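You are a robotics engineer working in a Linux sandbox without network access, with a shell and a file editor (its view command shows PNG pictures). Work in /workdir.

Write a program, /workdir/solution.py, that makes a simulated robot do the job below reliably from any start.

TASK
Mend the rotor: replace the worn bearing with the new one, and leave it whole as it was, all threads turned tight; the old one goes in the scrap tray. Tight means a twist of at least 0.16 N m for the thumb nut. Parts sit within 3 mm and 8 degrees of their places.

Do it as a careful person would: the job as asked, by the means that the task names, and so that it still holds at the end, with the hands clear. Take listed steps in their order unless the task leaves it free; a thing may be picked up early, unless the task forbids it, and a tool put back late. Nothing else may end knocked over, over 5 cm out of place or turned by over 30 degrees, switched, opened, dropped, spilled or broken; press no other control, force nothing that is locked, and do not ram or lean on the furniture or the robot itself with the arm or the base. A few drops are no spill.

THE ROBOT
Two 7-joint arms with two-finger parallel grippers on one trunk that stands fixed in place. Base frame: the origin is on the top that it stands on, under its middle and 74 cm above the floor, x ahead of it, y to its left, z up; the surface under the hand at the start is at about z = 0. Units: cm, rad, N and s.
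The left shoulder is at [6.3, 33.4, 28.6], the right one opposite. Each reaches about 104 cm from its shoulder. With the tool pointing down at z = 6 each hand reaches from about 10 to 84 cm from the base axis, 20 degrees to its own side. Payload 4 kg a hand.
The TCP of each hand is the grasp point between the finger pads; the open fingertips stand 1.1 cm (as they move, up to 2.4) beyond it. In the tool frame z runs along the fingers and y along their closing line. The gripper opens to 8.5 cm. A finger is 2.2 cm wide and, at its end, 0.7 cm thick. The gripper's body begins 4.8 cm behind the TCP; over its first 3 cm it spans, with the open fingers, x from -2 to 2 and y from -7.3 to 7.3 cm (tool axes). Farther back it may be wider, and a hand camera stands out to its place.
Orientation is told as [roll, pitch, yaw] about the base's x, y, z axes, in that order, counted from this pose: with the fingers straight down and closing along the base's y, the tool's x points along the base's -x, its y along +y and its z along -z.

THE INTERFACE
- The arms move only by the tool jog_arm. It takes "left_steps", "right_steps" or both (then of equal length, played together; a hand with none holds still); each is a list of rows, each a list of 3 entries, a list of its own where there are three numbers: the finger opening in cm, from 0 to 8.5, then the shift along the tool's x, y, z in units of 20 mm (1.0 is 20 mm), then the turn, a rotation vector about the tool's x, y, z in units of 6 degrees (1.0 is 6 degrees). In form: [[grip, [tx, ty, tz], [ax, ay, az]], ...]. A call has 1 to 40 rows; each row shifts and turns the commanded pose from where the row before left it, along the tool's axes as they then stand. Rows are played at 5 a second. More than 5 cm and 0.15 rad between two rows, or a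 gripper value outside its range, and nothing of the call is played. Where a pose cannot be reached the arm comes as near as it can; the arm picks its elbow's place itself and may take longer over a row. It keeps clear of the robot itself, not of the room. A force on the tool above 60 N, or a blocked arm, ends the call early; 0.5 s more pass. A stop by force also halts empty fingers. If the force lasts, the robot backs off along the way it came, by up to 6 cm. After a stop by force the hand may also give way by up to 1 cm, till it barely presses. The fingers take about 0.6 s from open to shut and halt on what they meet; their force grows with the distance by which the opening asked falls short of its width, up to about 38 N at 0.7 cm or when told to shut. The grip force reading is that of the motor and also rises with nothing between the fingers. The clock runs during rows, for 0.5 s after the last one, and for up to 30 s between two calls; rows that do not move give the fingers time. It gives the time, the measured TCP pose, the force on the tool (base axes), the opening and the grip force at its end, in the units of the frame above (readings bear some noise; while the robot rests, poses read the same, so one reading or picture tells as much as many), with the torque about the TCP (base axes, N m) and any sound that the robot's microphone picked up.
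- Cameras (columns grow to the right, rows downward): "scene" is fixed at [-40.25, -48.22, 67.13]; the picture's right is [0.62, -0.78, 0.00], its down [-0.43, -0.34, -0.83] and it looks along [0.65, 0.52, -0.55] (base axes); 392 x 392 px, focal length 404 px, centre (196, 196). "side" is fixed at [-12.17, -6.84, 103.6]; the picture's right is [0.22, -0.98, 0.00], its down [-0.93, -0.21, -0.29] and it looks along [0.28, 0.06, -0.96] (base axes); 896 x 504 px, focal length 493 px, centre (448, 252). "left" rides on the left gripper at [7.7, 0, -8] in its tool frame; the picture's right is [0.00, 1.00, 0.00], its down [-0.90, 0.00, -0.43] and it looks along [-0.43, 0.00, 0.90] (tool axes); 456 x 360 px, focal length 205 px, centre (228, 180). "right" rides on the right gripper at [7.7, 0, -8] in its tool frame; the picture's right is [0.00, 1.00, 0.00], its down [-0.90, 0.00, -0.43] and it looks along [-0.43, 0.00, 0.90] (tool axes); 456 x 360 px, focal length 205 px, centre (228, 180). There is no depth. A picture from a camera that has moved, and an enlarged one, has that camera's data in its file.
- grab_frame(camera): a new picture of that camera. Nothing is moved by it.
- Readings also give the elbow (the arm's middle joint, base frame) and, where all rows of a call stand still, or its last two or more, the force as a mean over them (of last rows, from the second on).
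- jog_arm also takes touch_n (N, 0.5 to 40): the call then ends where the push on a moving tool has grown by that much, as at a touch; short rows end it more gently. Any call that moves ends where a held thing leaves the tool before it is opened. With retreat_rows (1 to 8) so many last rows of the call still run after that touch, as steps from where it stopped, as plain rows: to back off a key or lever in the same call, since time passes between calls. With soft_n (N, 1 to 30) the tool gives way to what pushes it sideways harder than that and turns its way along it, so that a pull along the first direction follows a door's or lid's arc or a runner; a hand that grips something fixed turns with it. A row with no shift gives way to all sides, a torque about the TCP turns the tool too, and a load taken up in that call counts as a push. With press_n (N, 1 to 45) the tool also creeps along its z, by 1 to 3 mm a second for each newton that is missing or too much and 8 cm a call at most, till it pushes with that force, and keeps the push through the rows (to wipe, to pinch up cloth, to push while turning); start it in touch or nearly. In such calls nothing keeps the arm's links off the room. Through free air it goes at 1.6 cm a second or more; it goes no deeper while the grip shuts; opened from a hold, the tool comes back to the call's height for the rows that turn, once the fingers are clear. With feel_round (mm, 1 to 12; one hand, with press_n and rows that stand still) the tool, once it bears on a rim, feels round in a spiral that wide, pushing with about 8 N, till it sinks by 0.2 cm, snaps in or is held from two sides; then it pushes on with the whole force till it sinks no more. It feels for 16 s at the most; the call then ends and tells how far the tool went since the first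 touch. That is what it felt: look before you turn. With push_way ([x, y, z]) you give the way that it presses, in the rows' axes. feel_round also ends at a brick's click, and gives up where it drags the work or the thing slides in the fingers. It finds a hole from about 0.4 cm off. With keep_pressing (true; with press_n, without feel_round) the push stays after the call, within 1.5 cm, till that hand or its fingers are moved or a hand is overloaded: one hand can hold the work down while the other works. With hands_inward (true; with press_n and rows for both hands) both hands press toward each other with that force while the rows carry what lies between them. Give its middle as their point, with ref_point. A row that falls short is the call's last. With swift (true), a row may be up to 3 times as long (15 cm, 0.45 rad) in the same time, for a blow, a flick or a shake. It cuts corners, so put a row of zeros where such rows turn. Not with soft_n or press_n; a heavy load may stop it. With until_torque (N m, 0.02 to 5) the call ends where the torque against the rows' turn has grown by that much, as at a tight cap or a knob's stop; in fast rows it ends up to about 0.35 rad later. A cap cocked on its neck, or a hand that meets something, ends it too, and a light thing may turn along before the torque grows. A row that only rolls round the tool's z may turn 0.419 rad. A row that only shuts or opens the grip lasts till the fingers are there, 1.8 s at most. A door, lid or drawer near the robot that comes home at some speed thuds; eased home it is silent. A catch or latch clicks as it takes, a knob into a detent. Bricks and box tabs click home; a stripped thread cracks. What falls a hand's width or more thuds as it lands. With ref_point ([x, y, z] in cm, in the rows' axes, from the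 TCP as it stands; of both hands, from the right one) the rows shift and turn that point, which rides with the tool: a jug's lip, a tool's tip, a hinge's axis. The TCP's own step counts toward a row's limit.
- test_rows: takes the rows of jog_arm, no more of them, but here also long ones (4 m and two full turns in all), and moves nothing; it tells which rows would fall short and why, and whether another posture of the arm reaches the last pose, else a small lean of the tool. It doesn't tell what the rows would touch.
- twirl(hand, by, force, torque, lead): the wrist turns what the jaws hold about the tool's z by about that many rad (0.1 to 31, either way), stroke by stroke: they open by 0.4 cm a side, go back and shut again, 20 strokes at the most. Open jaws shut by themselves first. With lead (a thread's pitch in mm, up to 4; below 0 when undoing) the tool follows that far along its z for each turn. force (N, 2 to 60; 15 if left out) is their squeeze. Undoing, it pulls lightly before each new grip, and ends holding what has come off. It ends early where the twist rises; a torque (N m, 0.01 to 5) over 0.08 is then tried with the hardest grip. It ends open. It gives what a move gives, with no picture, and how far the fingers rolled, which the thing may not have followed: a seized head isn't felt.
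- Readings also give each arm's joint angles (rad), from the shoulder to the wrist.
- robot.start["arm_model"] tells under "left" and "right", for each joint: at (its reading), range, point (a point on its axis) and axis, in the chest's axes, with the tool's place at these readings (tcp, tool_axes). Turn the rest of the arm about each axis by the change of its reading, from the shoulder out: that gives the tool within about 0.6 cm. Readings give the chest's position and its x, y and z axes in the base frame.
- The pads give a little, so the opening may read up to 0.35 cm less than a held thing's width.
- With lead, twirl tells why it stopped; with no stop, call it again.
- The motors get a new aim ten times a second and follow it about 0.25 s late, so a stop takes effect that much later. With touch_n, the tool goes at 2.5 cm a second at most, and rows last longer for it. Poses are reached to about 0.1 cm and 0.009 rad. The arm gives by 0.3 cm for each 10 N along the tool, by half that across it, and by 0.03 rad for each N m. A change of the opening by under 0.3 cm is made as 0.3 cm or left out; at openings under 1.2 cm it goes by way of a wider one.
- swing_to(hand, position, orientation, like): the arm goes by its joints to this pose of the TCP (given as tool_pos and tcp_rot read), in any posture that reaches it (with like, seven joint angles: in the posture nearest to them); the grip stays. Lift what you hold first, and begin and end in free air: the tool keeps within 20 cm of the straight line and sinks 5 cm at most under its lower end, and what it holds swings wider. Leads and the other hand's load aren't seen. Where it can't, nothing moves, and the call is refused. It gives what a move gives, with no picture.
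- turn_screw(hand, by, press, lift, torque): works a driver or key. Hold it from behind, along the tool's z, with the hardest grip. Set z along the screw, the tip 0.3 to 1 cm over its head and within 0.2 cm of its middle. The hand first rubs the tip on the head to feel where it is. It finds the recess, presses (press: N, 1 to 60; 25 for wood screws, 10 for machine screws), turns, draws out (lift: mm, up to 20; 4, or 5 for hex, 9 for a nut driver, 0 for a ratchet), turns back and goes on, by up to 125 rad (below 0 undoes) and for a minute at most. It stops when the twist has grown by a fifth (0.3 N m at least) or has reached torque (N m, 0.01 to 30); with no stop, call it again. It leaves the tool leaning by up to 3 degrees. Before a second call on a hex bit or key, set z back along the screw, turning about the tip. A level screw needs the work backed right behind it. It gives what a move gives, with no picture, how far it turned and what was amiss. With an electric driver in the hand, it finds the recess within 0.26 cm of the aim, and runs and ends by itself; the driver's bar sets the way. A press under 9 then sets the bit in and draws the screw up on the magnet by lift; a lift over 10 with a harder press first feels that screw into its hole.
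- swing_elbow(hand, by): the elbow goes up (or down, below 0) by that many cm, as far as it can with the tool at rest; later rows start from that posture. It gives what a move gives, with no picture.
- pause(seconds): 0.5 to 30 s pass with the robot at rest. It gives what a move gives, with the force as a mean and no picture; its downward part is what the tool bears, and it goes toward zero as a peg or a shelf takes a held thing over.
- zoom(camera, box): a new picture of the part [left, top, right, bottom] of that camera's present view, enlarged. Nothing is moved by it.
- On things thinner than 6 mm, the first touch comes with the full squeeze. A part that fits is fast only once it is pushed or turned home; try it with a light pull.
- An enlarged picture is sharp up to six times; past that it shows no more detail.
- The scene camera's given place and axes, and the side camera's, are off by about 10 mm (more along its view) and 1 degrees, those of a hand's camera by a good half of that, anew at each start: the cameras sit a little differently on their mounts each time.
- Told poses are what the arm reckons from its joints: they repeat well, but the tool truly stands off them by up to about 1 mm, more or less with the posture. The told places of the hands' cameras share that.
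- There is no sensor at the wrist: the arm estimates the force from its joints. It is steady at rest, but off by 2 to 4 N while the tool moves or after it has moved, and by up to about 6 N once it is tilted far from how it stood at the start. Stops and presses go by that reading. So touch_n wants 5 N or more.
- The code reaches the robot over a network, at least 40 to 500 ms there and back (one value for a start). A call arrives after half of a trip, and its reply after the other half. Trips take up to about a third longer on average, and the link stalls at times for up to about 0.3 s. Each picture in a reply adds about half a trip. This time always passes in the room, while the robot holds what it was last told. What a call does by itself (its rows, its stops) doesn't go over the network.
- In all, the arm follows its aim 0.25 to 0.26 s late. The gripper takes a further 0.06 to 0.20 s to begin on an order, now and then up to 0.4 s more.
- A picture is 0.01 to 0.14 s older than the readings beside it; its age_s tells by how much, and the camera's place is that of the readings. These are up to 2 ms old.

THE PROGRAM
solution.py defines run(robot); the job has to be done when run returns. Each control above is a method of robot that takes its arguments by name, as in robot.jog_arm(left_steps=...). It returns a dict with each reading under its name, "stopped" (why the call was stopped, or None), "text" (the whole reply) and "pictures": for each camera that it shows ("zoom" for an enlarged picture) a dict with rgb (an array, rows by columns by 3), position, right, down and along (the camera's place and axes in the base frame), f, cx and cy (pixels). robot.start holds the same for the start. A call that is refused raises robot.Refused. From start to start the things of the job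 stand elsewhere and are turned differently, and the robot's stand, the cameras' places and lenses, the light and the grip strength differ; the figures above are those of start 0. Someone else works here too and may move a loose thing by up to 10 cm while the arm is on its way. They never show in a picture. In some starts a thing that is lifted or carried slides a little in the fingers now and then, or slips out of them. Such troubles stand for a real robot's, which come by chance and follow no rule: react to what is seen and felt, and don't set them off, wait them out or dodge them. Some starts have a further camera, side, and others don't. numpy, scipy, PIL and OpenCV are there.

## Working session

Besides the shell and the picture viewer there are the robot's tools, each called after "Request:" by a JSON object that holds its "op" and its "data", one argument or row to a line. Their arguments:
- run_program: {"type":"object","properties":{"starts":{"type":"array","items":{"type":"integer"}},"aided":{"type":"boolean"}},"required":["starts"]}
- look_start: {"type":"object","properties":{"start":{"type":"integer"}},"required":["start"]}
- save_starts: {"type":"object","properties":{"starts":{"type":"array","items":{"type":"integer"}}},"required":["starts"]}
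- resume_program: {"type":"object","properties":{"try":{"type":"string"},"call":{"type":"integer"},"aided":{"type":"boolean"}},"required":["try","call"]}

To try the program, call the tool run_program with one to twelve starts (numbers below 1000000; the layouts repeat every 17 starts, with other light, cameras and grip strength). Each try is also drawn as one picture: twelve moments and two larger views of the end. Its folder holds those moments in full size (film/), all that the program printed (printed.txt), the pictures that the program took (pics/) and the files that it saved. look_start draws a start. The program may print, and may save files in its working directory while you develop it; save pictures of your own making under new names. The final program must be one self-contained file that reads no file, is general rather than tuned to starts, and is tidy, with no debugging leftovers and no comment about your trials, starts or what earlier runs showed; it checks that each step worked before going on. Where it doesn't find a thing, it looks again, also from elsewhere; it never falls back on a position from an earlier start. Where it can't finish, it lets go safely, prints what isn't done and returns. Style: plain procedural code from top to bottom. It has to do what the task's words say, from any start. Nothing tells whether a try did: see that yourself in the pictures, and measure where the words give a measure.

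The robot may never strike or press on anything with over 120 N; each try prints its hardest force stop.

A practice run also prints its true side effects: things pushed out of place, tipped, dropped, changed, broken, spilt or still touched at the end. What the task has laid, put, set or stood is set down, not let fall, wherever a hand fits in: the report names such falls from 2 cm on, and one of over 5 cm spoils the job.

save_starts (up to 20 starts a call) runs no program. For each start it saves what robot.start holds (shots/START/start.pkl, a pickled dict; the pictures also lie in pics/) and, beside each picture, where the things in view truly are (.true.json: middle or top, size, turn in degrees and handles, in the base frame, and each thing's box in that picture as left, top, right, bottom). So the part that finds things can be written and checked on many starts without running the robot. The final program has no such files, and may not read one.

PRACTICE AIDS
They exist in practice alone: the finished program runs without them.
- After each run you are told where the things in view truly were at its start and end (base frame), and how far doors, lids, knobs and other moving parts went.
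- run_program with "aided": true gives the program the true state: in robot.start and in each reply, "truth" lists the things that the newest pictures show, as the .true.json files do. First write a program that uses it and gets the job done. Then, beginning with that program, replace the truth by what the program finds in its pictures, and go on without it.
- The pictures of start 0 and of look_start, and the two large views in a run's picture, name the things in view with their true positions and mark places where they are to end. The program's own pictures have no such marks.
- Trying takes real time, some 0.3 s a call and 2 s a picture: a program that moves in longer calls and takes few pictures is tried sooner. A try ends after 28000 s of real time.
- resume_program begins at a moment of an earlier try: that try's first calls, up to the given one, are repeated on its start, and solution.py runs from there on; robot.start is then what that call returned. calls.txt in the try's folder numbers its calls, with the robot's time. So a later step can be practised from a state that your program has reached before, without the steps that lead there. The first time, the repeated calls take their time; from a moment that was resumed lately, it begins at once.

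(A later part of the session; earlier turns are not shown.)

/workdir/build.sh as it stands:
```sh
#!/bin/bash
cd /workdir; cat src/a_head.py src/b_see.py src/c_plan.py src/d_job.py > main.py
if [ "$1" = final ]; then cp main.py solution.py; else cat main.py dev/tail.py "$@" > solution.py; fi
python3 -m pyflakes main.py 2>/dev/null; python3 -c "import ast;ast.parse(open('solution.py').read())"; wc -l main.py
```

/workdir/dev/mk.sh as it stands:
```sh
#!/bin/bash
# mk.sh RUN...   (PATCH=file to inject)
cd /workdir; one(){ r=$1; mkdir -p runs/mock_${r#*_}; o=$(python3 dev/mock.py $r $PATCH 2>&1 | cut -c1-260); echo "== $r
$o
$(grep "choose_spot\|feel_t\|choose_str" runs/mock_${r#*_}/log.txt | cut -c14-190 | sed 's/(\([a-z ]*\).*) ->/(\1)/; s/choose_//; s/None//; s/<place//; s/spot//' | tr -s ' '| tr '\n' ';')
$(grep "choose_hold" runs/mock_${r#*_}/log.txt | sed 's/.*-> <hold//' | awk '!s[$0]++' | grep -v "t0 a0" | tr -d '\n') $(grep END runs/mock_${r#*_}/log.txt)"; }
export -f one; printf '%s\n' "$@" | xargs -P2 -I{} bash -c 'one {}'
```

```bash
cd /workdir; export OMP_NUM_THREADS=1; dev/mk.sh 015_start{2,4,8,10,11,12,13,14,15,16} 014_start{0,1,5,6,7,9} | sed 's/feel_table()/ft/g; s/ \+/ /g' | cut -c1-420
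```

```text
== 015_start4
The rotor is mended and the worn bearing lies in the scrap tray.
{'out': ((6.8), 297, [[5.0, 39.0], [28.0, 25.0]]), 'swings': 12, 'flip': (0), 'limit': 0, 'stray': 15, 'swdev': (1.8), 'rej': 0, 'n': 1825}
 strokes() <hold thumb nut t0 a0 s0> [-194.39 25.61]; ft True ; (wash arm) [25.75 3. 2.6 ] 75.0>; ft True ; (rinse arm) [ 29.75 -15. 2. ] 255.0>; (thumb nut) [ 19.75 -25. 1.7 ] 0.0>; (slide ring) [ 23.75 -17. 0.8 ] 0.0>; (spacer) [ -0.25 -13. 2. ] 0.0>;
 wash arm t0 a-3.8 s180> worn bearing t-30 a0 s0> new bearing t-30 a0 s0> 453.6 #380 END real 16 cpu 15
== 015_start2
The rotor is mended and the worn bearing lies in the scrap tray.
{'out': ((6.4), 107, [[21.0, -3.0], [33.0, 26.0]]), 'swings': 8, 'flip': (0), 'limit': 0, 'stray': 8, 'swdev': (1.0), 'rej': 0, 'n': 1916}
 strokes() <hold thumb nut t0 a0 s0> [-27.59 192.41]; (wash arm) [ 1.75 17.05 2.6 ] 150.0>; ft True ; (rinse arm) [27.75 -0.95 2. ] 255.0>; (thumb nut) [23.75 9.05 1.7 ] 0.0>; ft ; ft False ; ft True ; (slide ring) [-4.25 13.05 0.8 ] 0.0>; ft ; ft ; ft True ; (spacer) [27.75 23.05 2. ] 0.0>;
 wash arm t0 a3.8 s180> worn bearing t-30 a0 s0> new bearing t-30 a0 s0> 473.0 #408 END real 18 cpu 17
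== 015_start8
The rotor is mended and the worn bearing lies in the scrap tray.
{'out': ((4.3), 322, [[5.0, 37.0], [21.0, 15.0]]), 'swings': 15, 'flip': (0), 'limit': 0, 'stray': 14, 'swdev': (2.0), 'rej': 6, 'n': 1890}
 strokes() <hold thumb nut t0 a0 s0> [-194.27 25.73]; ft True ; (wash arm) [27.82 0.96 2.6 ] 240.0>; ft True ; (rinse arm) [ 29.82 -17.04 2. ] 60.0>; (thumb nut) [29.82 -7.04 1.7 ] 0.0>; ft True ; (slide ring) [ 37.82 -21.04 0.8 ] 0.0>; (spacer) [ 31.82 -25.04 2. ] 0.0>;
 wash arm t0 a-3.8 s0> worn bearing t-30 a0 s0> new bearing t-30 a0 s0> 476.9 #401 END real 17 cpu 16
== 015_start10
The rotor is mended and the worn bearing lies in the scrap tray.
{'out': ((3.0), 238, [[20.0, -24.0], [30.0, -11.0]]), 'swings': 15, 'flip': (0), 'limit': 0, 'stray': 12, 'swdev': (2.0), 'rej': 0, 'n': 1916}
 strokes() <hold thumb nut t0 a0 s0> [-25.62 194.38]; (wash arm) [23.72 12.94 2.6 ] 135.0>; ft False ; ft False ; ft True ; (rinse arm) [ 29.72 -11.06 2. ] 330.0>; (thumb nut) [29.72 -3.06 1.7 ] 0.0>; ft True ; (slide ring) [31.72 18.94 0.8 ] 0.0>; (spacer) [25.72 18.94 2. ] 0.0>;
 wash arm t0 a-3.8 s0> worn bearing t-30 a0 s0> new bearing t-30 a0 s0> 485.7 #406 END real 17 cpu 17
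== 015_start11
The rotor is mended and the worn bearing lies in the scrap tray.
{'out': ((7.8), 291, [[0.0, 38.0], [20.0, 20.0]]), 'swings': 8, 'flip': (0), 'limit': 0, 'stray': 9, 'swdev': (1.5), 'rej': 0, 'n': 1798}
 strokes() <hold thumb nut t0 a0 s0> [-194.33 25.67]; (wash arm) [23.76 3.05 2.6 ] 255.0>; ft True ; (rinse arm) [ 23.76 -28.95 2. ] 270.0>; ft False ; (thumb nut) [ 1.76 -16.95 1.7 ] 0.0>; (slide ring) [ 17.76 -24.95 0.8 ] 0.0>; (spacer) [ -0.24 -10.95 2. ] 0.0>;
 wash arm t0 a-3.8 s0> worn bearing t-30 a0 s0> new bearing t-30 a0 s0> 439.8 #376 END real 14 cpu 14
== 015_start12
The rotor is mended and the worn bearing lies in the scrap tray.
{'out': ((2.7), 43, [[6.0, -35.0], [7.0, -8.0]]), 'swings': 11, 'flip': (0), 'limit': 0, 'stray': 11, 'swdev': (1.5), 'rej': 0, 'n': 1737}
 strokes() <hold thumb nut t0 a0 s0> [ 92.89 252.89]; (wash arm) [23.46 15.81 2.6 ] 30.0>; ft True ; (rinse arm) [-8.54 19.81 2. ] 255.0>; (thumb nut) [21.46 23.81 1.7 ] 0.0>; (slide ring) [15.46 19.81 0.8 ] 0.0>; (spacer) [21.46 29.81 2. ] 0.0>; (new bearing) [17.46 33.81 1.2 ] 0.0>;
 wash arm t0 a3.8 s0> worn bearing t-30 a0 s0> new bearing t-30 a0 s0> 478.0 #453 END real 26 cpu 25
== 015_start13
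The rotor is mended and the worn bearing lies in the scrap tray.
{'out': ((2.7), 52, [[6.0, 40.0], [15.0, 16.0]]), 'swings': 10, 'flip': (0), 'limit': 0, 'stray': 9, 'swdev': (1.4), 'rej': 14, 'n': 1948}
 strokes() <hold thumb nut t0 a0 s0> [-193.3 26.7]; ft True ; (wash arm) [27.88 -6.12 2.6 ] 105.0>; ft True ; (rinse arm) [ 23.88 -28.12 2. ] 165.0>; ft ; (thumb nut) [ 1.88 -18.12 1.7 ] 0.0>; ft ; ft ; (slide ring) [ 21.88 -12.12 0.8 ] 0.0>; ft ; ft ; ft True ; (spacer) [ 27.88 -24.12 2. ] 0.0>;
 wash arm t0 a4.8 s180> worn bearing t-30 a0 s0> new bearing t-30 a0 s0> 483.7 #424 END real 16 cpu 16
== 015_start14
The rotor is mended and the worn bearing lies in the scrap tray.
{'out': ((4.9), 41, [[8.0, 37.0], [5.0, 12.0]]), 'swings': 8, 'flip': (0), 'limit': 0, 'stray': 12, 'swdev': (1.9), 'rej': 0, 'n': 1822}
 strokes() <hold thumb nut t0 a0 s0> [-194.23 25.77]; ft True ; (wash arm) [25.81 3.09 2.6 ] 315.0>; ft True ; (rinse arm) [ 29.81 -16.91 2. ] 300.0>; (thumb nut) [ 23.81 -22.91 1.7 ] 0.0>; (slide ring) [ 1.81 -18.91 0.8 ] 0.0>; (spacer) [ 31.81 -10.91 2. ] 0.0>;
 wash arm t0 a-3.8 s0> worn bearing t-30 a0 s0> new bearing t-30 a0 s0> 445.4 #378 END real 15 cpu 14
== 015_start15
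The rotor is mended and the worn bearing lies in the scrap tray.
{'out': ((3.3), 262, [[-2.0, 41.0], [4.0, 16.0]]), 'swings': 9, 'flip': (0), 'limit': 0, 'stray': 10, 'swdev': (2.6), 'rej': 0, 'n': 1967}
 strokes() <hold thumb nut t0 a0 s0> [-192.14 27.86]; ft True ; (wash arm) [27.87 3.07 2.6 ] 75.0>; (rinse arm) [ 3.87 -16.93 2. ] 15.0>; ft True ; (thumb nut) [ 31.87 -10.93 1.7 ] 0.0>; (slide ring) [ 25.87 -16.93 0.8 ] 0.0>; ft ; (spacer) [31.87 -4.93 2. ] 0.0>;
 wash arm t0 a3.8 s0> worn bearing t-30 a0 s0> new bearing t-30 a0 s0> 480.5 #384 END real 15 cpu 15
== 014_start0
The rotor is mended and the worn bearing lies in the scrap tray.
{'out': ((6.7), 311, [[3.0, 39.0], [26.0, 25.0]]), 'swings': 8, 'flip': (0), 'limit': 0, 'stray': 11, 'swdev': (2.0), 'rej': 0, 'n': 1887}
 strokes() <hold thumb nut t0 a0 s0> [-194.33 25.67]; ft True ; (wash arm) [25.78 1.01 2.6 ] 75.0>; ft True ; (rinse arm) [ 27.78 -20.99 2. ] 255.0>; (thumb nut) [ 19.78 -24.99 1.7 ] 0.0>; ft ; (slide ring) [ 1.78 -14.99 0.8 ] 0.0>; ft True ; (spacer) [ 33.78 -26.99 2. ] 0.0>;
 wash arm t0 a-3.8 s180> worn bearing t-30 a0 s0> new bearing t-30 a0 s0> 462.4 #391 END real 16 cpu 17
== 015_start16
The rotor is mended and the worn bearing lies in the scrap tray.
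{'out': ((0.8), 469, [[0.0, 3.0], [-8.0, -27.0]]), 'swings': 7, 'flip': (0), 'limit': 0, 'stray': 11, 'swdev': (1.1), 'rej': 0, 'n': 2116}
 strokes() <hold thumb nut t0 a0 s0> [-193.67 26.33]; ft False ; ft False ; ft False ; ft False ; ft False ; ft False ; ft True ; (wash arm) [ 22.22 -25.04 2.6 ] 75.0>; ft True ; (rinse arm) [20.22 -9.04 2. ] 255.0>; ft True ; (thumb nut) [ -7.78 -21.04 1.7 ] 0.0>; ft True ; (slide ring) [ -7.78 -27.04 0.8 ] 0.0>; ft False ; ft True ; (spacer) [24.22 8.96 2. ] 0.0>;
 wash arm t0 a-3.8 s180> worn bearing t-30 a0 s0> new bearing t-30 a0 s0> 537.5 #474 END real 20 cpu 20
== 014_start5
The rotor is mended and the worn bearing lies in the scrap tray.
{'out': ((7.6), 299, [[7.0, 40.0], [15.0, 14.0]]), 'swings': 11, 'flip': (0), 'limit': 0, 'stray': 11, 'swdev': (2.0), 'rej': 0, 'n': 1836}
 strokes() <hold thumb nut t0 a0 s0> [-194.2 25.8]; (wash arm) [ 21.87 -25.06 2.6 ] 75.0>; (rinse arm) [25.87 0.94 2. ] 60.0>; (thumb nut) [ -0.13 -13.06 1.7 ] 0.0>; ft False ; ft False ; (slide ring) [ 1.87 -19.06 0.8 ] 0.0>; (spacer) [19.87 0.94 2. ] 0.0>;
 wash arm t0 a-3.8 s180> worn bearing t-30 a0 s0> new bearing t-30 a0 s0> 454.5 #380 END real 16 cpu 16
== 014_start1
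The rotor is mended and the worn bearing lies in the scrap tray.
{'out': ((7.2), 92, [[13.0, -1.0], [27.0, 27.0]]), 'swings': 6, 'flip': (0), 'limit': 0, 'stray': 9, 'swdev': (0.8), 'rej': 2, 'n': 1842}
 strokes() <hold thumb nut t0 a0 s0> [-27.69 192.31]; ft True ; (wash arm) [27.77 2.92 2.6 ] 90.0>; ft False ; ft False ; (rinse arm) [ 1.77 18.92 2. ] 30.0>; (thumb nut) [19.77 2.92 1.7 ] 0.0>; ft True ; (slide ring) [21.77 22.92 0.8 ] 0.0>; (spacer) [21.77 16.92 2. ] 0.0>;
 wash arm t0 a3.8 s0> worn bearing t-30 a0 s0> new bearing t-30 a0 s0> 454.3 #395 END real 16 cpu 17
== 014_start7
The rotor is mended and the worn bearing lies in the scrap tray.
{'out': ((8.2), 71, [[-5.0, -6.0], [-10.0, 24.0]]), 'swings': 11, 'flip': (0), 'limit': 1, 'stray': 9, 'swdev': (1.9), 'rej': 0, 'n': 1904}
 strokes() <hold thumb nut t0 a0 s0> [-25.79 194.21]; (wash arm) [23.83 10.96 2.6 ] 330.0>; ft False ; ft False ; ft True ; (rinse arm) [35.83 22.96 2. ] 270.0>; (thumb nut) [27.83 -1.04 1.7 ] 0.0>; (slide ring) [29.83 16.96 0.8 ] 0.0>; (spacer) [21.83 2.96 2. ] 0.0>;
 wash arm t0 a-3.8 s0> worn bearing t-30 a0 s0> new bearing t-30 a0 s0> 472.6 #394 END real 15 cpu 15
== 014_start6
The rotor is mended and the worn bearing lies in the scrap tray.
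{'out': ((8.2), 109, [[12.0, -27.0], [34.0, -16.0]]), 'swings': 7, 'flip': (0), 'limit': 0, 'stray': 15, 'swdev': (1.0), 'rej': 0, 'n': 1962}
 strokes() <hold thumb nut t0 a0 s0> [-32.01 187.99]; ft False ; ft False ; ft False ; ft True ; (wash arm) [25.16 20.05 2.6 ] 105.0>; ft ; ft True ; (rinse arm) [29.16 -1.95 2. ] 225.0>; (thumb nut) [ 1.16 18.05 1.7 ] 0.0>; ft ; ft False ; ft True ; (slide ring) [-8.84 26.05 0.8 ] 0.0>; (spacer) [-4.84 20.05 2. ] 0.0>;
 wash arm t0 a3.8 s0> worn bearing t-30 a0 s0> new bearing t-30 a0 s0> 489.7 #431 END real 17 cpu 17
== 014_start9
The rotor is mended and the worn bearing lies in the scrap tray.
{'out': ((4.2), 327, [[29.0, 21.0], [29.0, 8.0]]), 'swings': 7, 'flip': (0), 'limit': 0, 'stray': 10, 'swdev': (1.3), 'rej': 0, 'n': 1952}
 strokes() <hold thumb nut t0 a0 s0> [-184.37 35.63]; ft False ; ft False ; ft True ; (wash arm) [ 25.21 -25.95 2.6 ] 60.0>; ft False ; ft False ; ft False ; ft True ; (rinse arm) [27.21 -7.95 2. ] 60.0>; (thumb nut) [ 17.21 -23.95 1.7 ] 0.0>; (slide ring) [ 11.21 -19.95 0.8 ] 0.0>; ft True ; (spacer) [27.21 4.05 2. ] 0.0>;
 wash arm t0 a3.8 s180> worn bearing t-30 a0 s0> new bearing t-30 a0 s0> 490.5 #434 END real 17 cpu 17
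```

```bash
cd /workdir; ./build.sh; rm -rf dev/src_016; cp -r src dev/src_016; grep -c mend_posture solution.py
```

```text
1428 main.py
2
```

Request:
{"op": "run_program", "data": {
  "starts": [3,20,10,2,12,9,6,16,22,24],
  "aided": true
}}

```text
start 3: the program ran to its end; ended at 1351 s after 826 calls; force stops 0; side effects: none; picture: runs/016_start3/film.png
truly, at the start (base frame, cm): new bearing middle [33.1, -32.7, 0.6], turned -63.0 degrees; wash arm middle [10.5, -24.9, 6.0], turned -45.0 degrees; spacer middle [10.5, -24.9, 8.3], turned -45.0 degrees; slide ring middle [10.5, -24.9, 9.7], turned -45.0 degrees; rinse arm middle [10.5, -24.9, 11.3], turned -20.0 degrees; thumb nut middle [10.5, -24.9, 13.1], turned -45.0 degrees; worn bearing middle [10.5, -24.9, 4.1], turned -45.0 degrees; scrap tray top [16.9, -10.1, 0.4], turned 177.0 degrees; leaflet middle [43.7, -6.2, 13.3], turned -51.0 degrees; lid middle [74.5, -31.6, 10.6], turned -39.0 degrees
truly, at the end (base frame, cm): new bearing middle [10.5, -25.0, 4.1], turned -153.0 degrees; wash arm middle [10.5, -25.0, 6.0], turned -45.0 degrees; spacer middle [10.4, -24.9, 8.3], turned -45.0 degrees; slide ring middle [10.4, -24.9, 9.7], turned -45.0 degrees; rinse arm middle [10.4, -24.9, 11.3], turned -18.0 degrees; thumb nut middle [10.5, -24.9, 13.1], turned -27.0 degrees; worn bearing middle [16.7, -10.0, 1.0], turned 75.0 degrees; scrap tray top [16.9, -10.1, 0.4], turned 177.0 degrees; scrap tray middle [16.9, -10.1, 1.3], turned 177.0 degrees; leaflet middle [43.7, -6.2, 13.3], turned -51.0 degrees
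The rotor is mended and the worn bearing lies in the scrap tray.

start 20: the program ran to its end; ended at 983 s after 620 calls; force stops 0; side effects: wa wash is still touched; picture: runs/016_start20/film.png
truly, at the start (base frame, cm): new bearing middle [33.1, -32.7, 0.6], turned -63.0 degrees; wash arm middle [10.5, -24.9, 6.0], turned -45.0 degrees; spacer middle [10.5, -24.9, 8.3], turned -45.0 degrees; slide ring middle [10.5, -24.9, 9.7], turned -45.0 degrees; rinse arm middle [10.5, -24.9, 11.3], turned -20.0 degrees; thumb nut middle [10.5, -24.9, 13.1], turned -45.0 degrees; worn bearing middle [10.5, -24.9, 4.1], turned -45.0 degrees; scrap tray top [16.9, -10.1, 0.4], turned 177.0 degrees; leaflet middle [43.7, -6.2, 13.3], turned -51.0 degrees; lid middle [74.5, -31.6, 10.6], turned -39.0 degrees; soda crystals tub middle [74.5, -31.6, 5.4], turned -39.0 degrees
truly, at the end (base frame, cm): new bearing middle [10.5, -24.8, 4.1], turned -153.0 degrees; wash arm middle [-3.4, -9.2, 18.0], turned 121.0 degrees; spacer middle [34.2, -20.8, 1.0], turned 60.0 degrees; slide ring middle [14.4, 13.1, 0.4], turned 150.0 degrees; rinse arm middle [42.4, -36.8, 1.3], turned 105.0 degrees; thumb nut middle [30.3, -16.8, 0.9], turned 75.0 degrees; worn bearing middle [16.8, -9.6, 1.0], turned 75.0 degrees; scrap tray top [16.9, -9.9, 0.4], turned 177.0 degrees; scrap tray middle [16.9, -9.9, 1.3], turned 177.0 degrees
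The wash arm has slipped from the fingers.
Stopped: there is no room to lay down the wash arm.
Not done: fit the wash arm; fit the spacer; fit the slide ring; fit the rinse arm; start the thumb nut; tighten the thumb nut; check the rotor.
The wash arm stays in the hand.

start 10: the program ran to its end; ended at 912 s after 499 calls; force stops 0; side effects: none; picture: runs/016_start10/film.png
truly, at the start (base frame, cm): new bearing middle [22.9, 1.5, 0.6], turned 103.0 degrees; wash arm middle [9.8, 5.0, 6.0], turned -90.0 degrees; slide ring middle [9.8, 5.0, 9.7], turned -90.0 degrees; rinse arm middle [9.8, 5.0, 11.3], turned -65.0 degrees; thumb nut middle [9.8, 5.0, 13.1], turned -90.0 degrees; worn bearing middle [9.8, 5.0, 4.1], turned -90.0 degrees; scrap tray top [26.1, 31.1, 0.4], turned -128.0 degrees; leaflet middle [49.8, 9.3, 13.3], turned -91.0 degrees; scrap tray middle [26.1, 31.1, 1.3], turned -128.0 degrees
truly, at the end (base frame, cm): new bearing middle [9.9, 5.0, 4.1], turned -39.0 degrees; wash arm middle [9.8, 4.9, 6.0], turned -90.0 degrees; spacer middle [9.7, 4.9, 8.3], turned -120.0 degrees; slide ring middle [9.8, 5.0, 9.7], turned -134.0 degrees; rinse arm middle [9.8, 5.0, 11.3], turned -65.0 degrees; thumb nut middle [9.8, 5.0, 13.1], turned 12.0 degrees; worn bearing middle [26.2, 31.0, 1.0], turned -165.0 degrees; scrap tray top [26.1, 31.1, 0.4], turned -128.0 degrees; scrap tray middle [26.1, 31.1, 1.3], turned -128.0 degrees; leaflet middle [49.8, 9.3, 13.3], turned -91.0 degrees
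The rotor is mended and the worn bearing lies in the scrap tray.

start 2: the program ran to its end; ended at 716 s after 465 calls; force stops 0; side effects: none; picture: runs/016_start2/film.png
truly, at the start (base frame, cm): new bearing middle [18.4, 3.4, 0.6], turned -129.0 degrees; wash arm middle [9.8, -5.0, 6.0], turned -90.0 degrees; spacer middle [9.8, -5.0, 8.3], turned -90.0 degrees; slide ring middle [9.8, -5.0, 9.7], turned -90.0 degrees; rinse arm middle [9.8, -5.0, 11.3], turned -65.0 degrees; thumb nut middle [9.8, -5.0, 13.1], turned -90.0 degrees; worn bearing middle [9.8, -5.0, 4.1], turned -90.0 degrees; scrap tray top [18.0, 21.9, 0.4], turned -106.0 degrees; leaflet middle [49.0, 2.1, 13.3], turned -81.0 degrees; scrap tray middle [18.0, 21.9, 1.3], turned -106.0 degrees
truly, at the end (base frame, cm): new bearing middle [9.9, -5.0, 4.1], turned -40.0 degrees; wash arm middle [9.8, -5.0, 6.0], turned -90.0 degrees; spacer middle [9.8, -5.0, 8.3], turned -75.0 degrees; slide ring middle [9.8, -5.0, 9.7], turned -90.0 degrees; rinse arm middle [9.9, -5.0, 11.3], turned -65.0 degrees; thumb nut middle [9.8, -5.0, 13.1], turned -35.0 degrees; worn bearing middle [17.9, 22.1, 1.0], turned -165.0 degrees; scrap tray top [18.0, 21.9, 0.4], turned -106.0 degrees; scrap tray middle [18.0, 21.9, 1.3], turned -106.0 degrees
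The wash arm has slipped from the fingers.
The rotor is mended and the worn bearing lies in the scrap tray.

start 12: the program ran to its end; ended at 1128 s after 648 calls; force stops 0; side effects: none; picture: runs/016_start12/film.png
truly, at the start (base frame, cm): new bearing middle [3.5, -8.3, 0.6], turned 48.0 degrees; wash arm middle [3.4, 17.8, 6.0], turned -135.0 degrees; spacer middle [3.4, 17.8, 8.3], turned -135.0 degrees; slide ring middle [3.4, 17.8, 9.7], turned -146.0 degrees; rinse arm middle [3.4, 17.8, 11.3], turned -133.0 degrees; thumb nut middle [3.4, 17.8, 13.1], turned -135.0 degrees; worn bearing middle [3.4, 17.8, 4.1], turned -135.0 degrees; scrap tray top [31.6, 32.6, 0.4], turned -149.0 degrees; leaflet middle [36.5, 1.2, 13.3], turned -147.0 degrees; scrap tray middle [31.6, 32.6, 1.3], turned -149.0 degrees
truly, at the end (base frame, cm): new bearing middle [3.5, 17.8, 4.1], turned -12.0 degrees; wash arm middle [3.4, 17.8, 6.0], turned -134.0 degrees; spacer middle [3.4, 17.9, 8.3], turned -75.0 degrees; slide ring middle [3.4, 17.8, 9.7], turned 162.0 degrees; rinse arm middle [3.4, 17.8, 11.3], turned -133.0 degrees; thumb nut middle [3.4, 17.8, 13.1], turned -52.0 degrees; worn bearing middle [31.7, 32.7, 1.0], turned 96.0 degrees; scrap tray top [31.6, 32.6, 0.4], turned -149.0 degrees; scrap tray middle [31.6, 32.6, 1.3], turned -149.0 degrees; leaflet middle [36.5, 1.2, 13.3], turned -147.0 degrees
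The rotor is mended and the worn bearing lies in the scrap tray.

start 9: the program ran to its end; ended at 759 s after 489 calls; force stops 0; side effects: none; picture: runs/016_start9/film.png
truly, at the start (base frame, cm): new bearing middle [11.2, -11.4, 0.6], turned -117.0 degrees; wash arm middle [15.2, 0.0, 6.0], turned 90.0 degrees; slide ring middle [15.2, 0.0, 9.7], turned 90.0 degrees; rinse arm middle [15.2, 0.0, 11.3], turned 115.0 degrees; thumb nut middle [15.2, 0.0, 13.1], turned 90.0 degrees; scrap tray top [0.4, -15.9, 0.4], turned 83.0 degrees
truly, at the end (base frame, cm): new bearing middle [15.3, 0.0, 4.1], turned -117.0 degrees; wash arm middle [15.3, -0.1, 6.0], turned 90.0 degrees; spacer middle [15.2, 0.0, 8.3], turned 90.0 degrees; slide ring middle [15.2, -0.1, 9.7], turned 30.0 degrees; rinse arm middle [15.2, -0.1, 11.3], turned 115.0 degrees; thumb nut middle [15.2, 0.0, 13.1], turned -128.0 degrees; worn bearing middle [0.4, -15.8, 1.0], turned 60.0 degrees; scrap tray top [0.4, -15.9, 0.4], turned 83.0 degrees; scrap tray middle [0.4, -15.9, 1.3], turned 83.0 degrees; leaflet middle [-17.2, 1.2, 13.3], turned 89.0 degrees
The rotor is mended and the worn bearing lies in the scrap tray.

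start 6: the program ran to its end; ended at 948 s after 547 calls; force stops 0; side effects: none; picture: runs/016_start6/film.png
truly, at the start (base frame, cm): new bearing middle [-0.2, 9.5, 0.6], turned -90.0 degrees; wash arm middle [15.2, 10.0, 6.0], turned 90.0 degrees; slide ring middle [15.2, 10.0, 9.7], turned 90.0 degrees; rinse arm middle [15.2, 10.0, 11.3], turned 115.0 degrees; thumb nut middle [15.2, 10.0, 13.1], turned 90.0 degrees; scrap tray top [4.2, -15.8, 0.4], turned 101.0 degrees
truly, at the end (base frame, cm): new bearing middle [15.3, 10.0, 4.1], turned -135.0 degrees; wash arm middle [15.1, 10.0, 6.0], turned 89.0 degrees; spacer middle [15.1, 10.0, 8.3], turned 30.0 degrees; slide ring middle [15.2, 10.1, 9.7], turned 90.0 degrees; rinse arm middle [15.2, 10.0, 11.3], turned 115.0 degrees; thumb nut middle [15.2, 10.0, 13.1], turned 139.0 degrees; worn bearing middle [4.3, -15.8, 1.0], turned 165.0 degrees; scrap tray top [4.2, -15.8, 0.4], turned 101.0 degrees; scrap tray middle [4.2, -15.8, 1.3], turned 101.0 degrees
The rotor is mended and the worn bearing lies in the scrap tray.

start 16: the program ran to its end; ended at 816 s after 561 calls; force stops 0; side effects: none; picture: runs/016_start16/film.png
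truly, at the start (base frame, cm): new bearing middle [14.8, 6.6, 0.6], turned -117.0 degrees; wash arm middle [10.2, -5.0, 6.0], turned 90.0 degrees; slide ring middle [10.2, -5.0, 9.7], turned 90.0 degrees; rinse arm middle [10.2, -5.0, 11.3], turned 115.0 degrees; thumb nut middle [10.2, -5.0, 13.1], turned 90.0 degrees; scrap tray top [3.1, -19.3, 0.4], turned 85.0 degrees
truly, at the end (base frame, cm): new bearing middle [10.1, -5.0, 4.1], turned -117.0 degrees; wash arm middle [10.2, -5.0, 6.0], turned 90.0 degrees; slide ring middle [10.3, -5.0, 9.7], turned 90.0 degrees; rinse arm middle [10.2, -5.0, 11.3], turned 112.0 degrees; thumb nut middle [10.2, -5.0, 13.1], turned -125.0 degrees; worn bearing middle [3.2, -19.5, 1.0], turned 90.0 degrees; scrap tray top [3.1, -19.3, 0.4], turned 85.0 degrees; scrap tray middle [3.1, -19.3, 1.3], turned 85.0 degrees; leaflet middle [-18.5, 7.3, 13.3], turned 99.0 degrees
The rotor is mended and the worn bearing lies in the scrap tray.

start 22: the program ran to its end; ended at 726 s after 452 calls; force stops 0; side effects: none; picture: runs/016_start22/film.png
truly, at the start (base frame, cm): new bearing middle [32.3, -21.4, 0.6], turned -148.0 degrees; wash arm middle [9.8, -5.0, 6.0], turned -90.0 degrees; slide ring middle [9.8, -5.0, 9.7], turned -90.0 degrees; rinse arm middle [9.8, -5.0, 11.3], turned -65.0 degrees; thumb nut middle [9.8, -5.0, 13.1], turned -90.0 degrees; scrap tray top [25.0, 20.1, 0.4], turned -58.0 degrees; leaflet middle [50.2, -0.7, 13.3], turned -91.0 degrees; scrap tray middle [25.0, 20.1, 1.3], turned -58.0 degrees; lid middle [50.3, -55.0, 10.6], turned -84.0 degrees
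truly, at the end (base frame, cm): new bearing middle [9.7, -5.0, 4.1], turned 32.0 degrees; wash arm middle [9.8, -5.1, 6.0], turned -90.0 degrees; spacer middle [9.8, -5.1, 8.3], turned -75.0 degrees; slide ring middle [9.8, -5.0, 9.7], turned -105.0 degrees; rinse arm middle [9.8, -5.0, 11.3], turned -65.0 degrees; thumb nut middle [9.8, -5.0, 13.1], turned -2.0 degrees; worn bearing middle [24.8, 20.0, 1.0], turned 150.0 degrees; scrap tray top [25.0, 20.1, 0.4], turned -58.0 degrees; scrap tray middle [25.0, 20.1, 1.3], turned -58.0 degrees
The rotor is mended and the worn bearing lies in the scrap tray.

start 24: the program ran to its end; ended at 805 s after 470 calls; force stops 0; side effects: none; picture: runs/016_start24/film.png
truly, at the start (base frame, cm): new bearing middle [27.5, -18.5, 0.6], turned 72.0 degrees; wash arm middle [9.8, 5.0, 6.0], turned -90.0 degrees; spacer middle [9.8, 5.0, 8.3], turned -90.0 degrees; slide ring middle [9.8, 5.0, 9.7], turned -90.0 degrees; rinse arm middle [9.8, 5.0, 11.3], turned -65.0 degrees; thumb nut middle [9.8, 5.0, 13.1], turned -90.0 degrees; scrap tray top [23.6, 25.1, 0.4], turned -127.0 degrees; leaflet middle [50.0, -6.7, 13.3], turned -97.0 degrees; scrap tray middle [23.6, 25.1, 1.3], turned -127.0 degrees
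truly, at the end (base frame, cm): new bearing middle [9.9, 5.0, 4.1], turned -33.0 degrees; wash arm middle [9.8, 5.0, 6.0], turned -90.0 degrees; spacer middle [9.7, 5.0, 8.3], turned -90.0 degrees; slide ring middle [9.7, 5.0, 9.7], turned -90.0 degrees; rinse arm middle [9.8, 5.0, 11.3], turned -65.0 degrees; thumb nut middle [9.8, 5.0, 13.1], turned 26.0 degrees; worn bearing middle [23.7, 25.1, 1.0], turned -150.0 degrees; scrap tray top [23.6, 25.1, 0.4], turned -127.0 degrees; scrap tray middle [23.6, 25.1, 1.3], turned -127.0 degrees; leaflet middle [50.0, -6.7, 13.3], turned -97.0 degrees
The rotor is mended and the worn bearing lies in the scrap tray.
```

```bash
cd /workdir; cut -c1-250 runs/016_start20/log.txt | sed -n '/carry(wash arm, mount/,$p' | sed 's/  */ /g' | grep -v "test:" | head -90
```

```text
 913.0 #553 carry(wash arm, mount)
 913.0 #553 take(wash arm)
 913.0 #553 pick(wash arm)
 913.0 #554 approach(<hold wash arm t-18 a3.6 s0>, [-15.68 -14.96 2.58], [135.06], [wash arm]) -> 135.06 q=[ 1.16 0.51 -0.07 1.85 -1.06 0.56 1.74]
 913.0 #554 choose_hold(wash arm, <place [-15.68 -14.96 2.58] 135.1>, [wash arm]) -> <hold wash arm t-18 a3.6 s0> 
 918.6 #557 approach(<hold wash arm t-18 a3.6 s0>, [-15.68 -14.96 2.58], [135.06], [wash arm], 3.20) -> 135.06 q=[ 1.68 0.93 -0.2 1.27 -0.12 1.12 2.18]
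 918.6 #558 find_face(<view left>, wash arm, [-15.68 -14.96 2.6 ], 1.50) -> [-15.78 -14.91 2.6 ] TRUE [-15.7, -14.8, 1.3] yaw 135.0 tilt 0
 918.6 #559 arm_yaw([<view left>], wash arm, [-15.78 -14.91 2.6 ], 135.06, 12) -> 134.56 TRUE [-15.7, -14.8, 1.3] yaw 135.0 tilt 0
 924.6 #562 grip(<hold wash arm t-18 a3.6 s0>) -> True p=[-12.95 -17.71 2.97] F=[ 0.1 -0.1 -0.1] M=[-0.17 0.03 0.16] w=3.36 g=38.5 TRUE [-15.7, -14.8, 1.3] yaw 135.0 tilt 0
 926.5 #563 end pick -> True 
 926.5 #563 mount()
 926.5 #563 approach(<hold wash arm t-18 a3.6 s0>, [ 10.37 -24.93 7.3 ], [-45.5], [rotor]) -> None q=[ 1.67 0.78 -0.23 1.13 -0.11 1.4 2.12]
 926.5 #564 approach(<hold wash arm t15 a-3.6 s180>, [ 10.37 -24.93 7.3 ], [134.5], [rotor]) -> 134.50 q=[ 1.67 0.78 -0.23 1.13 -0.11 1.4 2.12]
 926.5 #564 choose_hold(wash arm, <place [ 10.37 -24.93 7.3 ] -45.5>, [rotor]) -> <hold wash arm t15 a-3.6 s180> 
 926.5 #564 centre_over_spindle([-45.5]) -> False p=[-12.84 -17.72 19.43] F=[ 1.3 0.7 -3.6] M=[-0.39 0.14 0.18] w=3.36 g=39.0 TRUE [-15.6, -14.9, 17.7] yaw 135.0 tilt 0
 926.5 #564 approach(<hold wash arm t-18 a3.6 s0>, [ 10.37 -24.93 7.3 ], [-45.5], [rotor]) -> None q=[ 1.67 0.78 -0.23 1.13 -0.11 1.4 2.12]
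 926.5 #565 approach(<hold wash arm t15 a-3.6 s180>, [ 10.37 -24.93 7.3 ], [134.5], [rotor]) -> 134.50 q=[ 1.67 0.78 -0.23 1.13 -0.11 1.4 2.12]
 926.5 #565 choose_hold(wash arm, <place [ 10.37 -24.93 7.3 ] -45.5>, [rotor]) -> <hold wash arm t15 a-3.6 s180> 
 926.5 #565 end mount -> False 
 926.5 #565 lay_aside()
 926.5 #566 approach(<hold wash arm t-18 a3.6 s0>, [-15.63 -14.93 2.6 ], [135.], [wash arm]) -> 135.00 q=[ 1.67 0.78 -0.23 1.13 -0.11 1.4 2.12]
 926.5 #567 approach(<hold wash arm t15 a-3.6 s180>, [-15.63 -14.93 2.6 ], [315.], [wash arm]) -> 315.00 q=[ 1.67 0.78 -0.23 1.13 -0.11 1.4 2.12]
 926.5 #567 choose_spot(wash arm) -> None <place [-15.63 -14.93 2.6 ] 135.0>
 931.5 #570 approach(<hold wash arm t-18 a3.6 s0>, [-15.63 -14.93 2.6 ], [135.], [wash arm], 3.30) -> 135.00 q=[ 1.66 0.93 -0.22 1.28 -0.11 1.11 2.18]
 935.9 #572 lower(3.01) -> -0.05 p=[-12.79 -17.77 2.96] F=[ 0.7 -0.6 -3. ] M=[-0.11 0.04 0.17] w=3.36 g=39.0 TRUE [-15.5, -14.9, 1.3] yaw 135.0 tilt 0
 937.0 #573 let_go() -> None Mz=0.17 wash arm: TRUE [-15.6, -14.9, 1.3] yaw 135.0 tilt 0
 939.1 #574 end lay_aside -> True 
 939.1 #574 take(wash arm)
 939.1 #574 pick(wash arm)
 939.1 #575 approach(<hold wash arm t15 a-3.6 s180>, [-15.62 -14.92 2.57], [314.83], [wash arm]) -> 314.83 q=[ 1.67 0.77 -0.22 1.14 -0.13 1.4 2.12]
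 939.1 #575 choose_hold(wash arm, <place [-15.62 -14.92 2.57] 134.8>, [wash arm]) -> <hold wash arm t15 a-3.6 s180> 
 946.9 #578 approach(<hold wash arm t15 a-3.6 s180>, [-15.62 -14.92 2.57], [314.83], [wash arm], 3.20) -> 314.83 q=[ 1.77 0.9 -0.05 1.32 -0.21 1.07 -0.9 ]
 946.9 #579 find_face(<view left>, wash arm, [-15.62 -14.92 2.6 ], 1.50) -> [-15.76 -14.79 2.6 ] TRUE [-15.6, -14.9, 1.3] yaw 135.0 tilt 0
 946.9 #580 arm_yaw([<view left>], wash arm, [-15.76 -14.79 2.6 ], 134.83, 12) -> 134.83 TRUE [-15.6, -14.9, 1.3] yaw 135.0 tilt 0
 952.8 #583 grip(<hold wash arm t15 a-3.6 s180>) -> True p=[-12.98 -17.6 2.98] F=[ 0.8 -0.7 0.8] M=[0.21 0.13 0.15] w=3.36 g=38.7 TRUE [-15.6, -14.9, 1.3] yaw 135.0 tilt 0
 954.9 #584 end pick -> True 
 954.9 #584 mount()
 954.9 #585 approach(<hold wash arm t15 a-3.6 s180>, [ 10.37 -24.93 7.3 ], [134.5], [rotor]) -> 134.50 q=[ 1.78 0.73 -0.05 1.18 -0.19 1.37 -0.98]
 954.9 #585 choose_hold(wash arm, <place [ 10.37 -24.93 7.3 ] -45.5>, [rotor]) -> <hold wash arm t15 a-3.6 s180> 
 959.1 #587 !! jog_arm ['stopped in row 14 (left hand): the arm was blocked; the commanded pose is now the measured one']
 961.1 #589 !! jog_arm ['heard: thud', 'stopped in row 5 (left hand): the held thing left the tool; the commanded pose is now the measured one']
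 961.1 #589 find_again()
 962.6 #590 locate(wash arm, [[ 3.07 -11.29 21.09]], 23.08)
 966.0 #593 elbow [11.01, 18.2, 67.71] -> [7.09, 18.41, 67.99] dp [ 0.03 -0.01 0.04] dt 1.9 [ 1.28 0.39 -0.41 1.64 0.17 1.15 1.01] [ 1.53 0.36 -0.05 1.64 0.02 1.14 1.15] ['hardest press of base, trunk or arm so far: 35 N']
 966.9 #595 find_face(<view left>, wash arm, [ 3.07 -11.29 2.6 ], 13) -> [-3.52 -9.14 2.6 ] TRUE [-3.5, -9.2, 1.3] yaw 121.0 tilt 0
 966.9 #595 arm_yaw([<view left>], wash arm, [-3.52 -9.14 2.6 ], 23.08) -> -59.42 TRUE [-3.5, -9.2, 1.3] yaw 121.0 tilt 0
 966.9 #595 take(wash arm)
 966.9 #595 pick(wash arm)
 966.9 #596 approach(<hold wash arm t0 a3.8 s180>, [-3.52 -9.14 2.6 ], [120.58], [wash arm]) -> 120.58 q=[ 1.53 0.36 -0.05 1.64 0.02 1.14 1.15]
 966.9 #596 choose_hold(wash arm, <place [-3.52 -9.14 2.6 ] -59.4>, [wash arm]) -> <hold wash arm t0 a3.8 s180> 
 972.7 #599 elbow [9.0, 13.31, 65.6] -> [4.49, 14.11, 66.09] dp [0.01 0.05 0. ] dt 1.7 [ 1.45 0.5 -0.43 1.63 0.23 1.06 2.24] [ 1.68 0.47 -0.08 1.63 0.04 1.05 2.4 ] ['hardest press of base, trunk or arm so far: 35 N']
 974.3 #600 approach(<hold wash arm t0 a3.8 s180>, [-3.52 -9.14 2.6 ], [120.58], [wash arm], 3.20) -> 120.58 q=[ 1.7 0.68 -0.06 1.78 0.06 0.68 2.39]
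 974.3 #601 find_face(<view left>, wash arm, [-3.52 -9.14 2.6 ], 1.50) -> [-3.53 -9.25 2.6 ] TRUE [-3.5, -9.2, 1.3] yaw 121.0 tilt 0
 974.3 #602 arm_yaw([<view left>], wash arm, [-3.53 -9.25 2.6 ], -59.42, 12) -> -59.42 TRUE [-3.5, -9.2, 1.3] yaw 121.0 tilt 0
 979.6 #605 grip(<hold wash arm t0 a3.8 s180>) -> True p=[ -1.57 -12.55 2.77] F=[ 1.8 -2. 1.1] M=[ 0.11 0.24 -0.01] w=3.33 g=39.2 TRUE [-3.4, -9.2, 1.3] yaw 121.0 tilt 0
 981.8 #606 end pick -> True 
 981.8 #606 mount()
 981.8 #607 approach(<hold wash arm t15 a-3.6 s180>, [ 10.37 -24.93 7.3 ], [134.5], [rotor]) -> 134.50 q=[ 1.68 0.47 -0.08 1.63 0.04 1.04 2.42]
 981.8 #607 choose_hold(wash arm, <place [ 10.37 -24.93 7.3 ] -45.5>, [rotor]) -> <hold wash arm t15 a-3.6 s180> 
 981.8 #607 centre_over_spindle([134.5]) -> False p=[ -1.52 -12.5 19.49] F=[ 0. 0.2 -2.3] M=[-0.28 -0.05 0.21] w=3.33 g=38.7 TRUE [-3.4, -9.2, 18.0] yaw 121.0 tilt 0
 981.8 #608 approach(<hold wash arm t15 a-3.6 s180>, [ 10.37 -24.93 7.3 ], [134.5], [rotor]) -> 134.50 q=[ 1.68 0.47 -0.08 1.63 0.04 1.04 2.42]
 981.8 #608 choose_hold(wash arm, <place [ 10.37 -24.93 7.3 ] -45.5>, [rotor]) -> <hold wash arm t15 a-3.6 s180> 
 981.8 #608 end mount -> False 
 981.8 #608 lay_aside()
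 981.8 #608 lay_aside()
 981.8 #608 END real 2956 cpu 27
 981.8 #608 thumb nut TRUE [30.3, -16.8, 0.9] yaw 75.0 tilt 0
 981.8 #608 rinse arm TRUE [42.4, -36.8, 1.3] yaw 105.0 tilt 0
 981.8 #608 slide ring TRUE [14.4, 13.1, 0.4] yaw 150.0 tilt 0
 981.8 #608 spacer TRUE [34.2, -20.8, 1.0] yaw 60.0 tilt 0
 981.8 #608 wash arm TRUE [-3.4, -9.2, 18.0] yaw 121.0 tilt 0
 981.8 #608 worn bearing TRUE [16.8, -9.6, 1.0] yaw 75.0 tilt 0
 981.8 #608 new bearing TRUE [10.5, -24.8, 4.1] yaw -153.0 tilt 0
 981.8 #608 scrap tray TRUE [16.9, -9.9, 1.3] yaw 177.0 tilt 0
```

View /workdir/runs/016_start20/film.png

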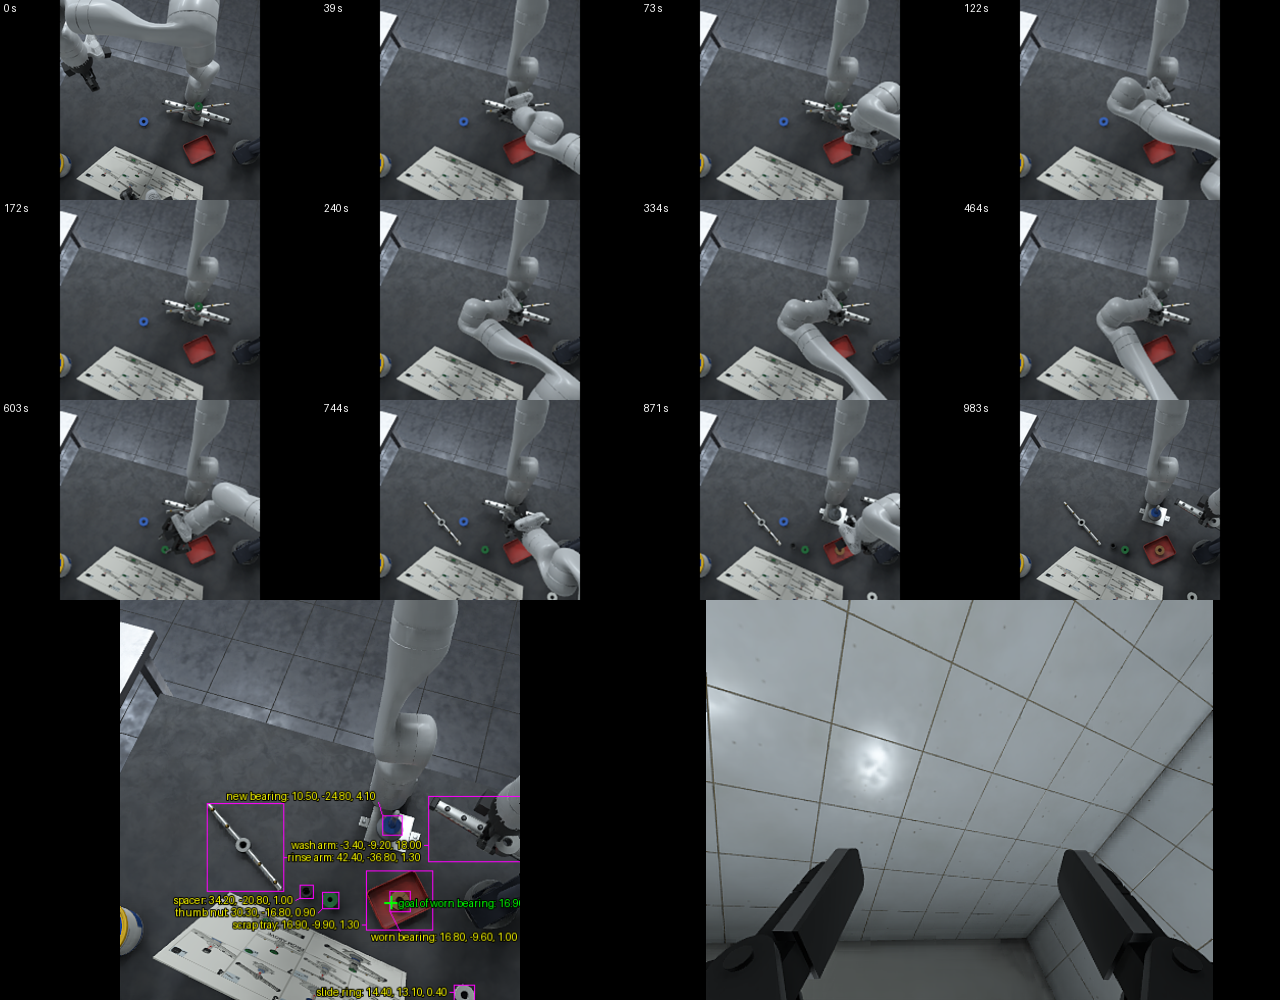

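```bash
cd /workdir; cut -c1-230 runs/016_start20/log.txt | sed 's/  */ /g' | sed -n '/choose_strokes/,/carry(thumb/p' | grep "choose_\|feel_t\|!!" ;  cut -c1-230 runs/016_start20/log.txt | sed 's/  */ /g' | sed -n '/carry(wash arm, lay/,/carry(worn/p' | head -40; head -c 600 runs/016_start20/calls.txt; grep -n "^ *59[6-9]\|^ *60[0-2]" runs/016_start20/calls.txt | cut -c1-400; ls runs/016_start20
```

```text
 68.8 #63 choose_strokes() -> None <hold thumb nut t-40 a0 s0> [-175.69 -105.69]
 79.5 #67 feel_table([ 44.83 -24.52 2.6 ]) -> None 
 101.8 #81 feel_table([-20.4 -16.26 2.6 ]) -> True 
 111.2 #87 choose_spot(wash arm) -> None <place [-15.63 -14.93 2.6 ] 135.0>
 122.7 #94 feel_table([ 42.17 -22.76 2. ]) -> None 
 125.9 #98 feel_table([ 46.17 -26.76 2. ]) -> None 
 145.6 #109 feel_table([ 48.09 -39.3 2. ]) -> True 
 156.5 #116 choose_spot(rinse arm) -> None <place [ 42.37 -36.93 2. ] 105.0>
 160.6 #120 choose_spot(thumb nut) -> None <place [ 30.37 -16.93 1.7 ] 0.0>
 164.1 #124 feel_table([ 36.04 -49.42 0.8 ]) -> None 
 172.4 #132 feel_table([-28.23 -25.53 0.8 ]) -> None 
 188.7 #142 feel_table([-22.01 -29.74 0.8 ]) -> False 
 192.8 #146 choose_spot(slide ring) -> None <place [14.37 13.07 0.8 ] 0.0>
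 195.9 #150 feel_table([ 36.07 -48.77 2. ]) -> None 
 203.0 #158 feel_table([-27.77 -23.07 2. ]) -> None 
 207.7 #162 choose_spot(spacer) -> None <place [ 34.37 -20.93 2. ] 0.0>
 791.9 #481 carry(wash arm, lay_aside)
 791.9 #481 take(wash arm)
 791.9 #481 pick(wash arm)
 791.9 #482 approach(<hold wash arm t-18 a3.6 s0>, [ 10.37 -24.93 7.3 ], [-45.5], [rotor]) -> -45.50 q=[ 1.43 0.62 0.05 1.62 0.9 0.79 -1.75]
 791.9 #482 choose_hold(wash arm, <place [ 10.37 -24.93 7.3 ] -45.5>, [rotor]) -> <hold wash arm t-18 a3.6 s0> 
 797.2 #485 elbow [8.9, 10.99, 64.32] -> [4.41, 11.6, 64.79] dp [-0.03 -0.05 0.04] dt 1.8 [ 1.46 0.56 -0.33 1.56 0.55 0.92 -1.25] [ 1.67 0.53 -0.01 1.57 0.32 0.87 -1.07] []
 798.3 #486 approach(<hold wash arm t-18 a3.6 s0>, [ 10.37 -24.93 7.3 ], [-45.5], [rotor], 3.20) -> -45.50 q=[ 1.7 0.65 0.03 1.67 0.37 0.64 -1.16]
 798.3 #487 arm_yaw([<view left>], wash arm, [ 10.37 -24.93 7.3 ], -45.50, 12) -> -45.00 TRUE [10.5, -24.9, 6.0] yaw -45.0 tilt 0
 803.2 #490 grip(<hold wash arm t-18 a3.6 s0>) -> True p=[ 7.53 -22.08 7.7 ] F=[ 0.6 -0.5 0.2] M=[0.07 0.24 0.15] w=3.36 g=38.6 TRUE [10.5, -24.9, 6.0] yaw -45.0 tilt 0
 805.5 #491 end pick -> True 
 805.5 #491 lay_aside()
 809.1 #493 !! jog_arm ['the left upper arm leant on something, up to 28 N']
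 813.6 #494 elbow [26.6, 28.62, 65.01] -> [10.58, 24.4, 69.5] dp [-0.03 0.04 -0.01] dt 4.5 [ 0.26 0.54 -1.28 2.03 0.4 0.78 0.66] [ 1.14 0.23 -0.01 2.05 -0.41 0.79 1.49] ['the left upper arm leant on something,
 818.5 #496 elbow [5.19, 3.38, 58.39] -> [1.49, 4.19, 58.92] dp [-0.02 -0.03 -0.02] dt 1.6 [ 1.62 0.79 -0.33 1.13 -0.04 1.4 2.06] [ 1.75 0.77 -0.07 1.13 -0.22 1.42 2.18] ['hardest press of base, trunk or arm so 
 819.9 #497 approach(<hold wash arm t-18 a3.6 s0>, [-15.63 -14.93 2.6 ], [135.], [wash arm], 3.30) -> 135.00 q=[ 1.74 0.92 -0.08 1.29 -0.23 1.12 2.26]
 824.0 #499 lower(3.01) -> -0.03 p=[-12.84 -17.79 2.98] F=[ 0.2 0.2 -2.3] M=[-0.26 -0.15 0.27] w=3.36 g=38.5 TRUE [-15.7, -14.8, 1.3] yaw 135.0 tilt 0
 825.1 #500 let_go() -> None Mz=0.16 wash arm: TRUE [-15.7, -14.8, 1.3] yaw 135.0 tilt 0
 827.3 #501 end lay_aside -> True 
 827.3 #501 carry(worn bearing, scrap)
1 1.4 s jog_arm
2 6.8 s jog_arm
3 9.0 s swing_to
4 10.1 s jog_arm
5 10.4 s test_rows
6 13.3 s jog_arm
7 14.2 s jog_arm
8 14.5 s grab_frame
9 14.8 s zoom
10 15.8 s test_rows
11 18.9 s jog_arm
12 19.8 s jog_arm
13 20.1 s grab_frame
14 20.4 s zoom
15 21.1 s test_rows
16 25.1 s jog_arm
17 26.1 s jog_arm
18 26.3 s grab_frame
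19 26.6 s zoom
20 27.5 s test_rows
21 30.5 s jog_arm
22 31.4 s jog_arm
23 31.6 s zoom
24 33.1 s jog_arm
25 33.4 s test_rows
26 35.3 s jog_arm
27 38.7 s swing_to
28 41.9 s jog_arm
29 43.7 s swing_to
30 44.6 s jog_arm
31 44.9 s zoom
32 46.4 s jog_arm
33 46.7 s test_rows
34 48.3 s596:596 967.7 s test_rows
597:597 968.0 s test_rows
598:598 971.0 s jog_arm
599:599 972.7 s swing_to
600:600 974.3 s jog_arm
601:601 974.6 s zoom
602:602 975.4 s grab_frame
calls.txt
film
film.png
job.pkl
log.txt
pics
printed.txt
solution.py
```

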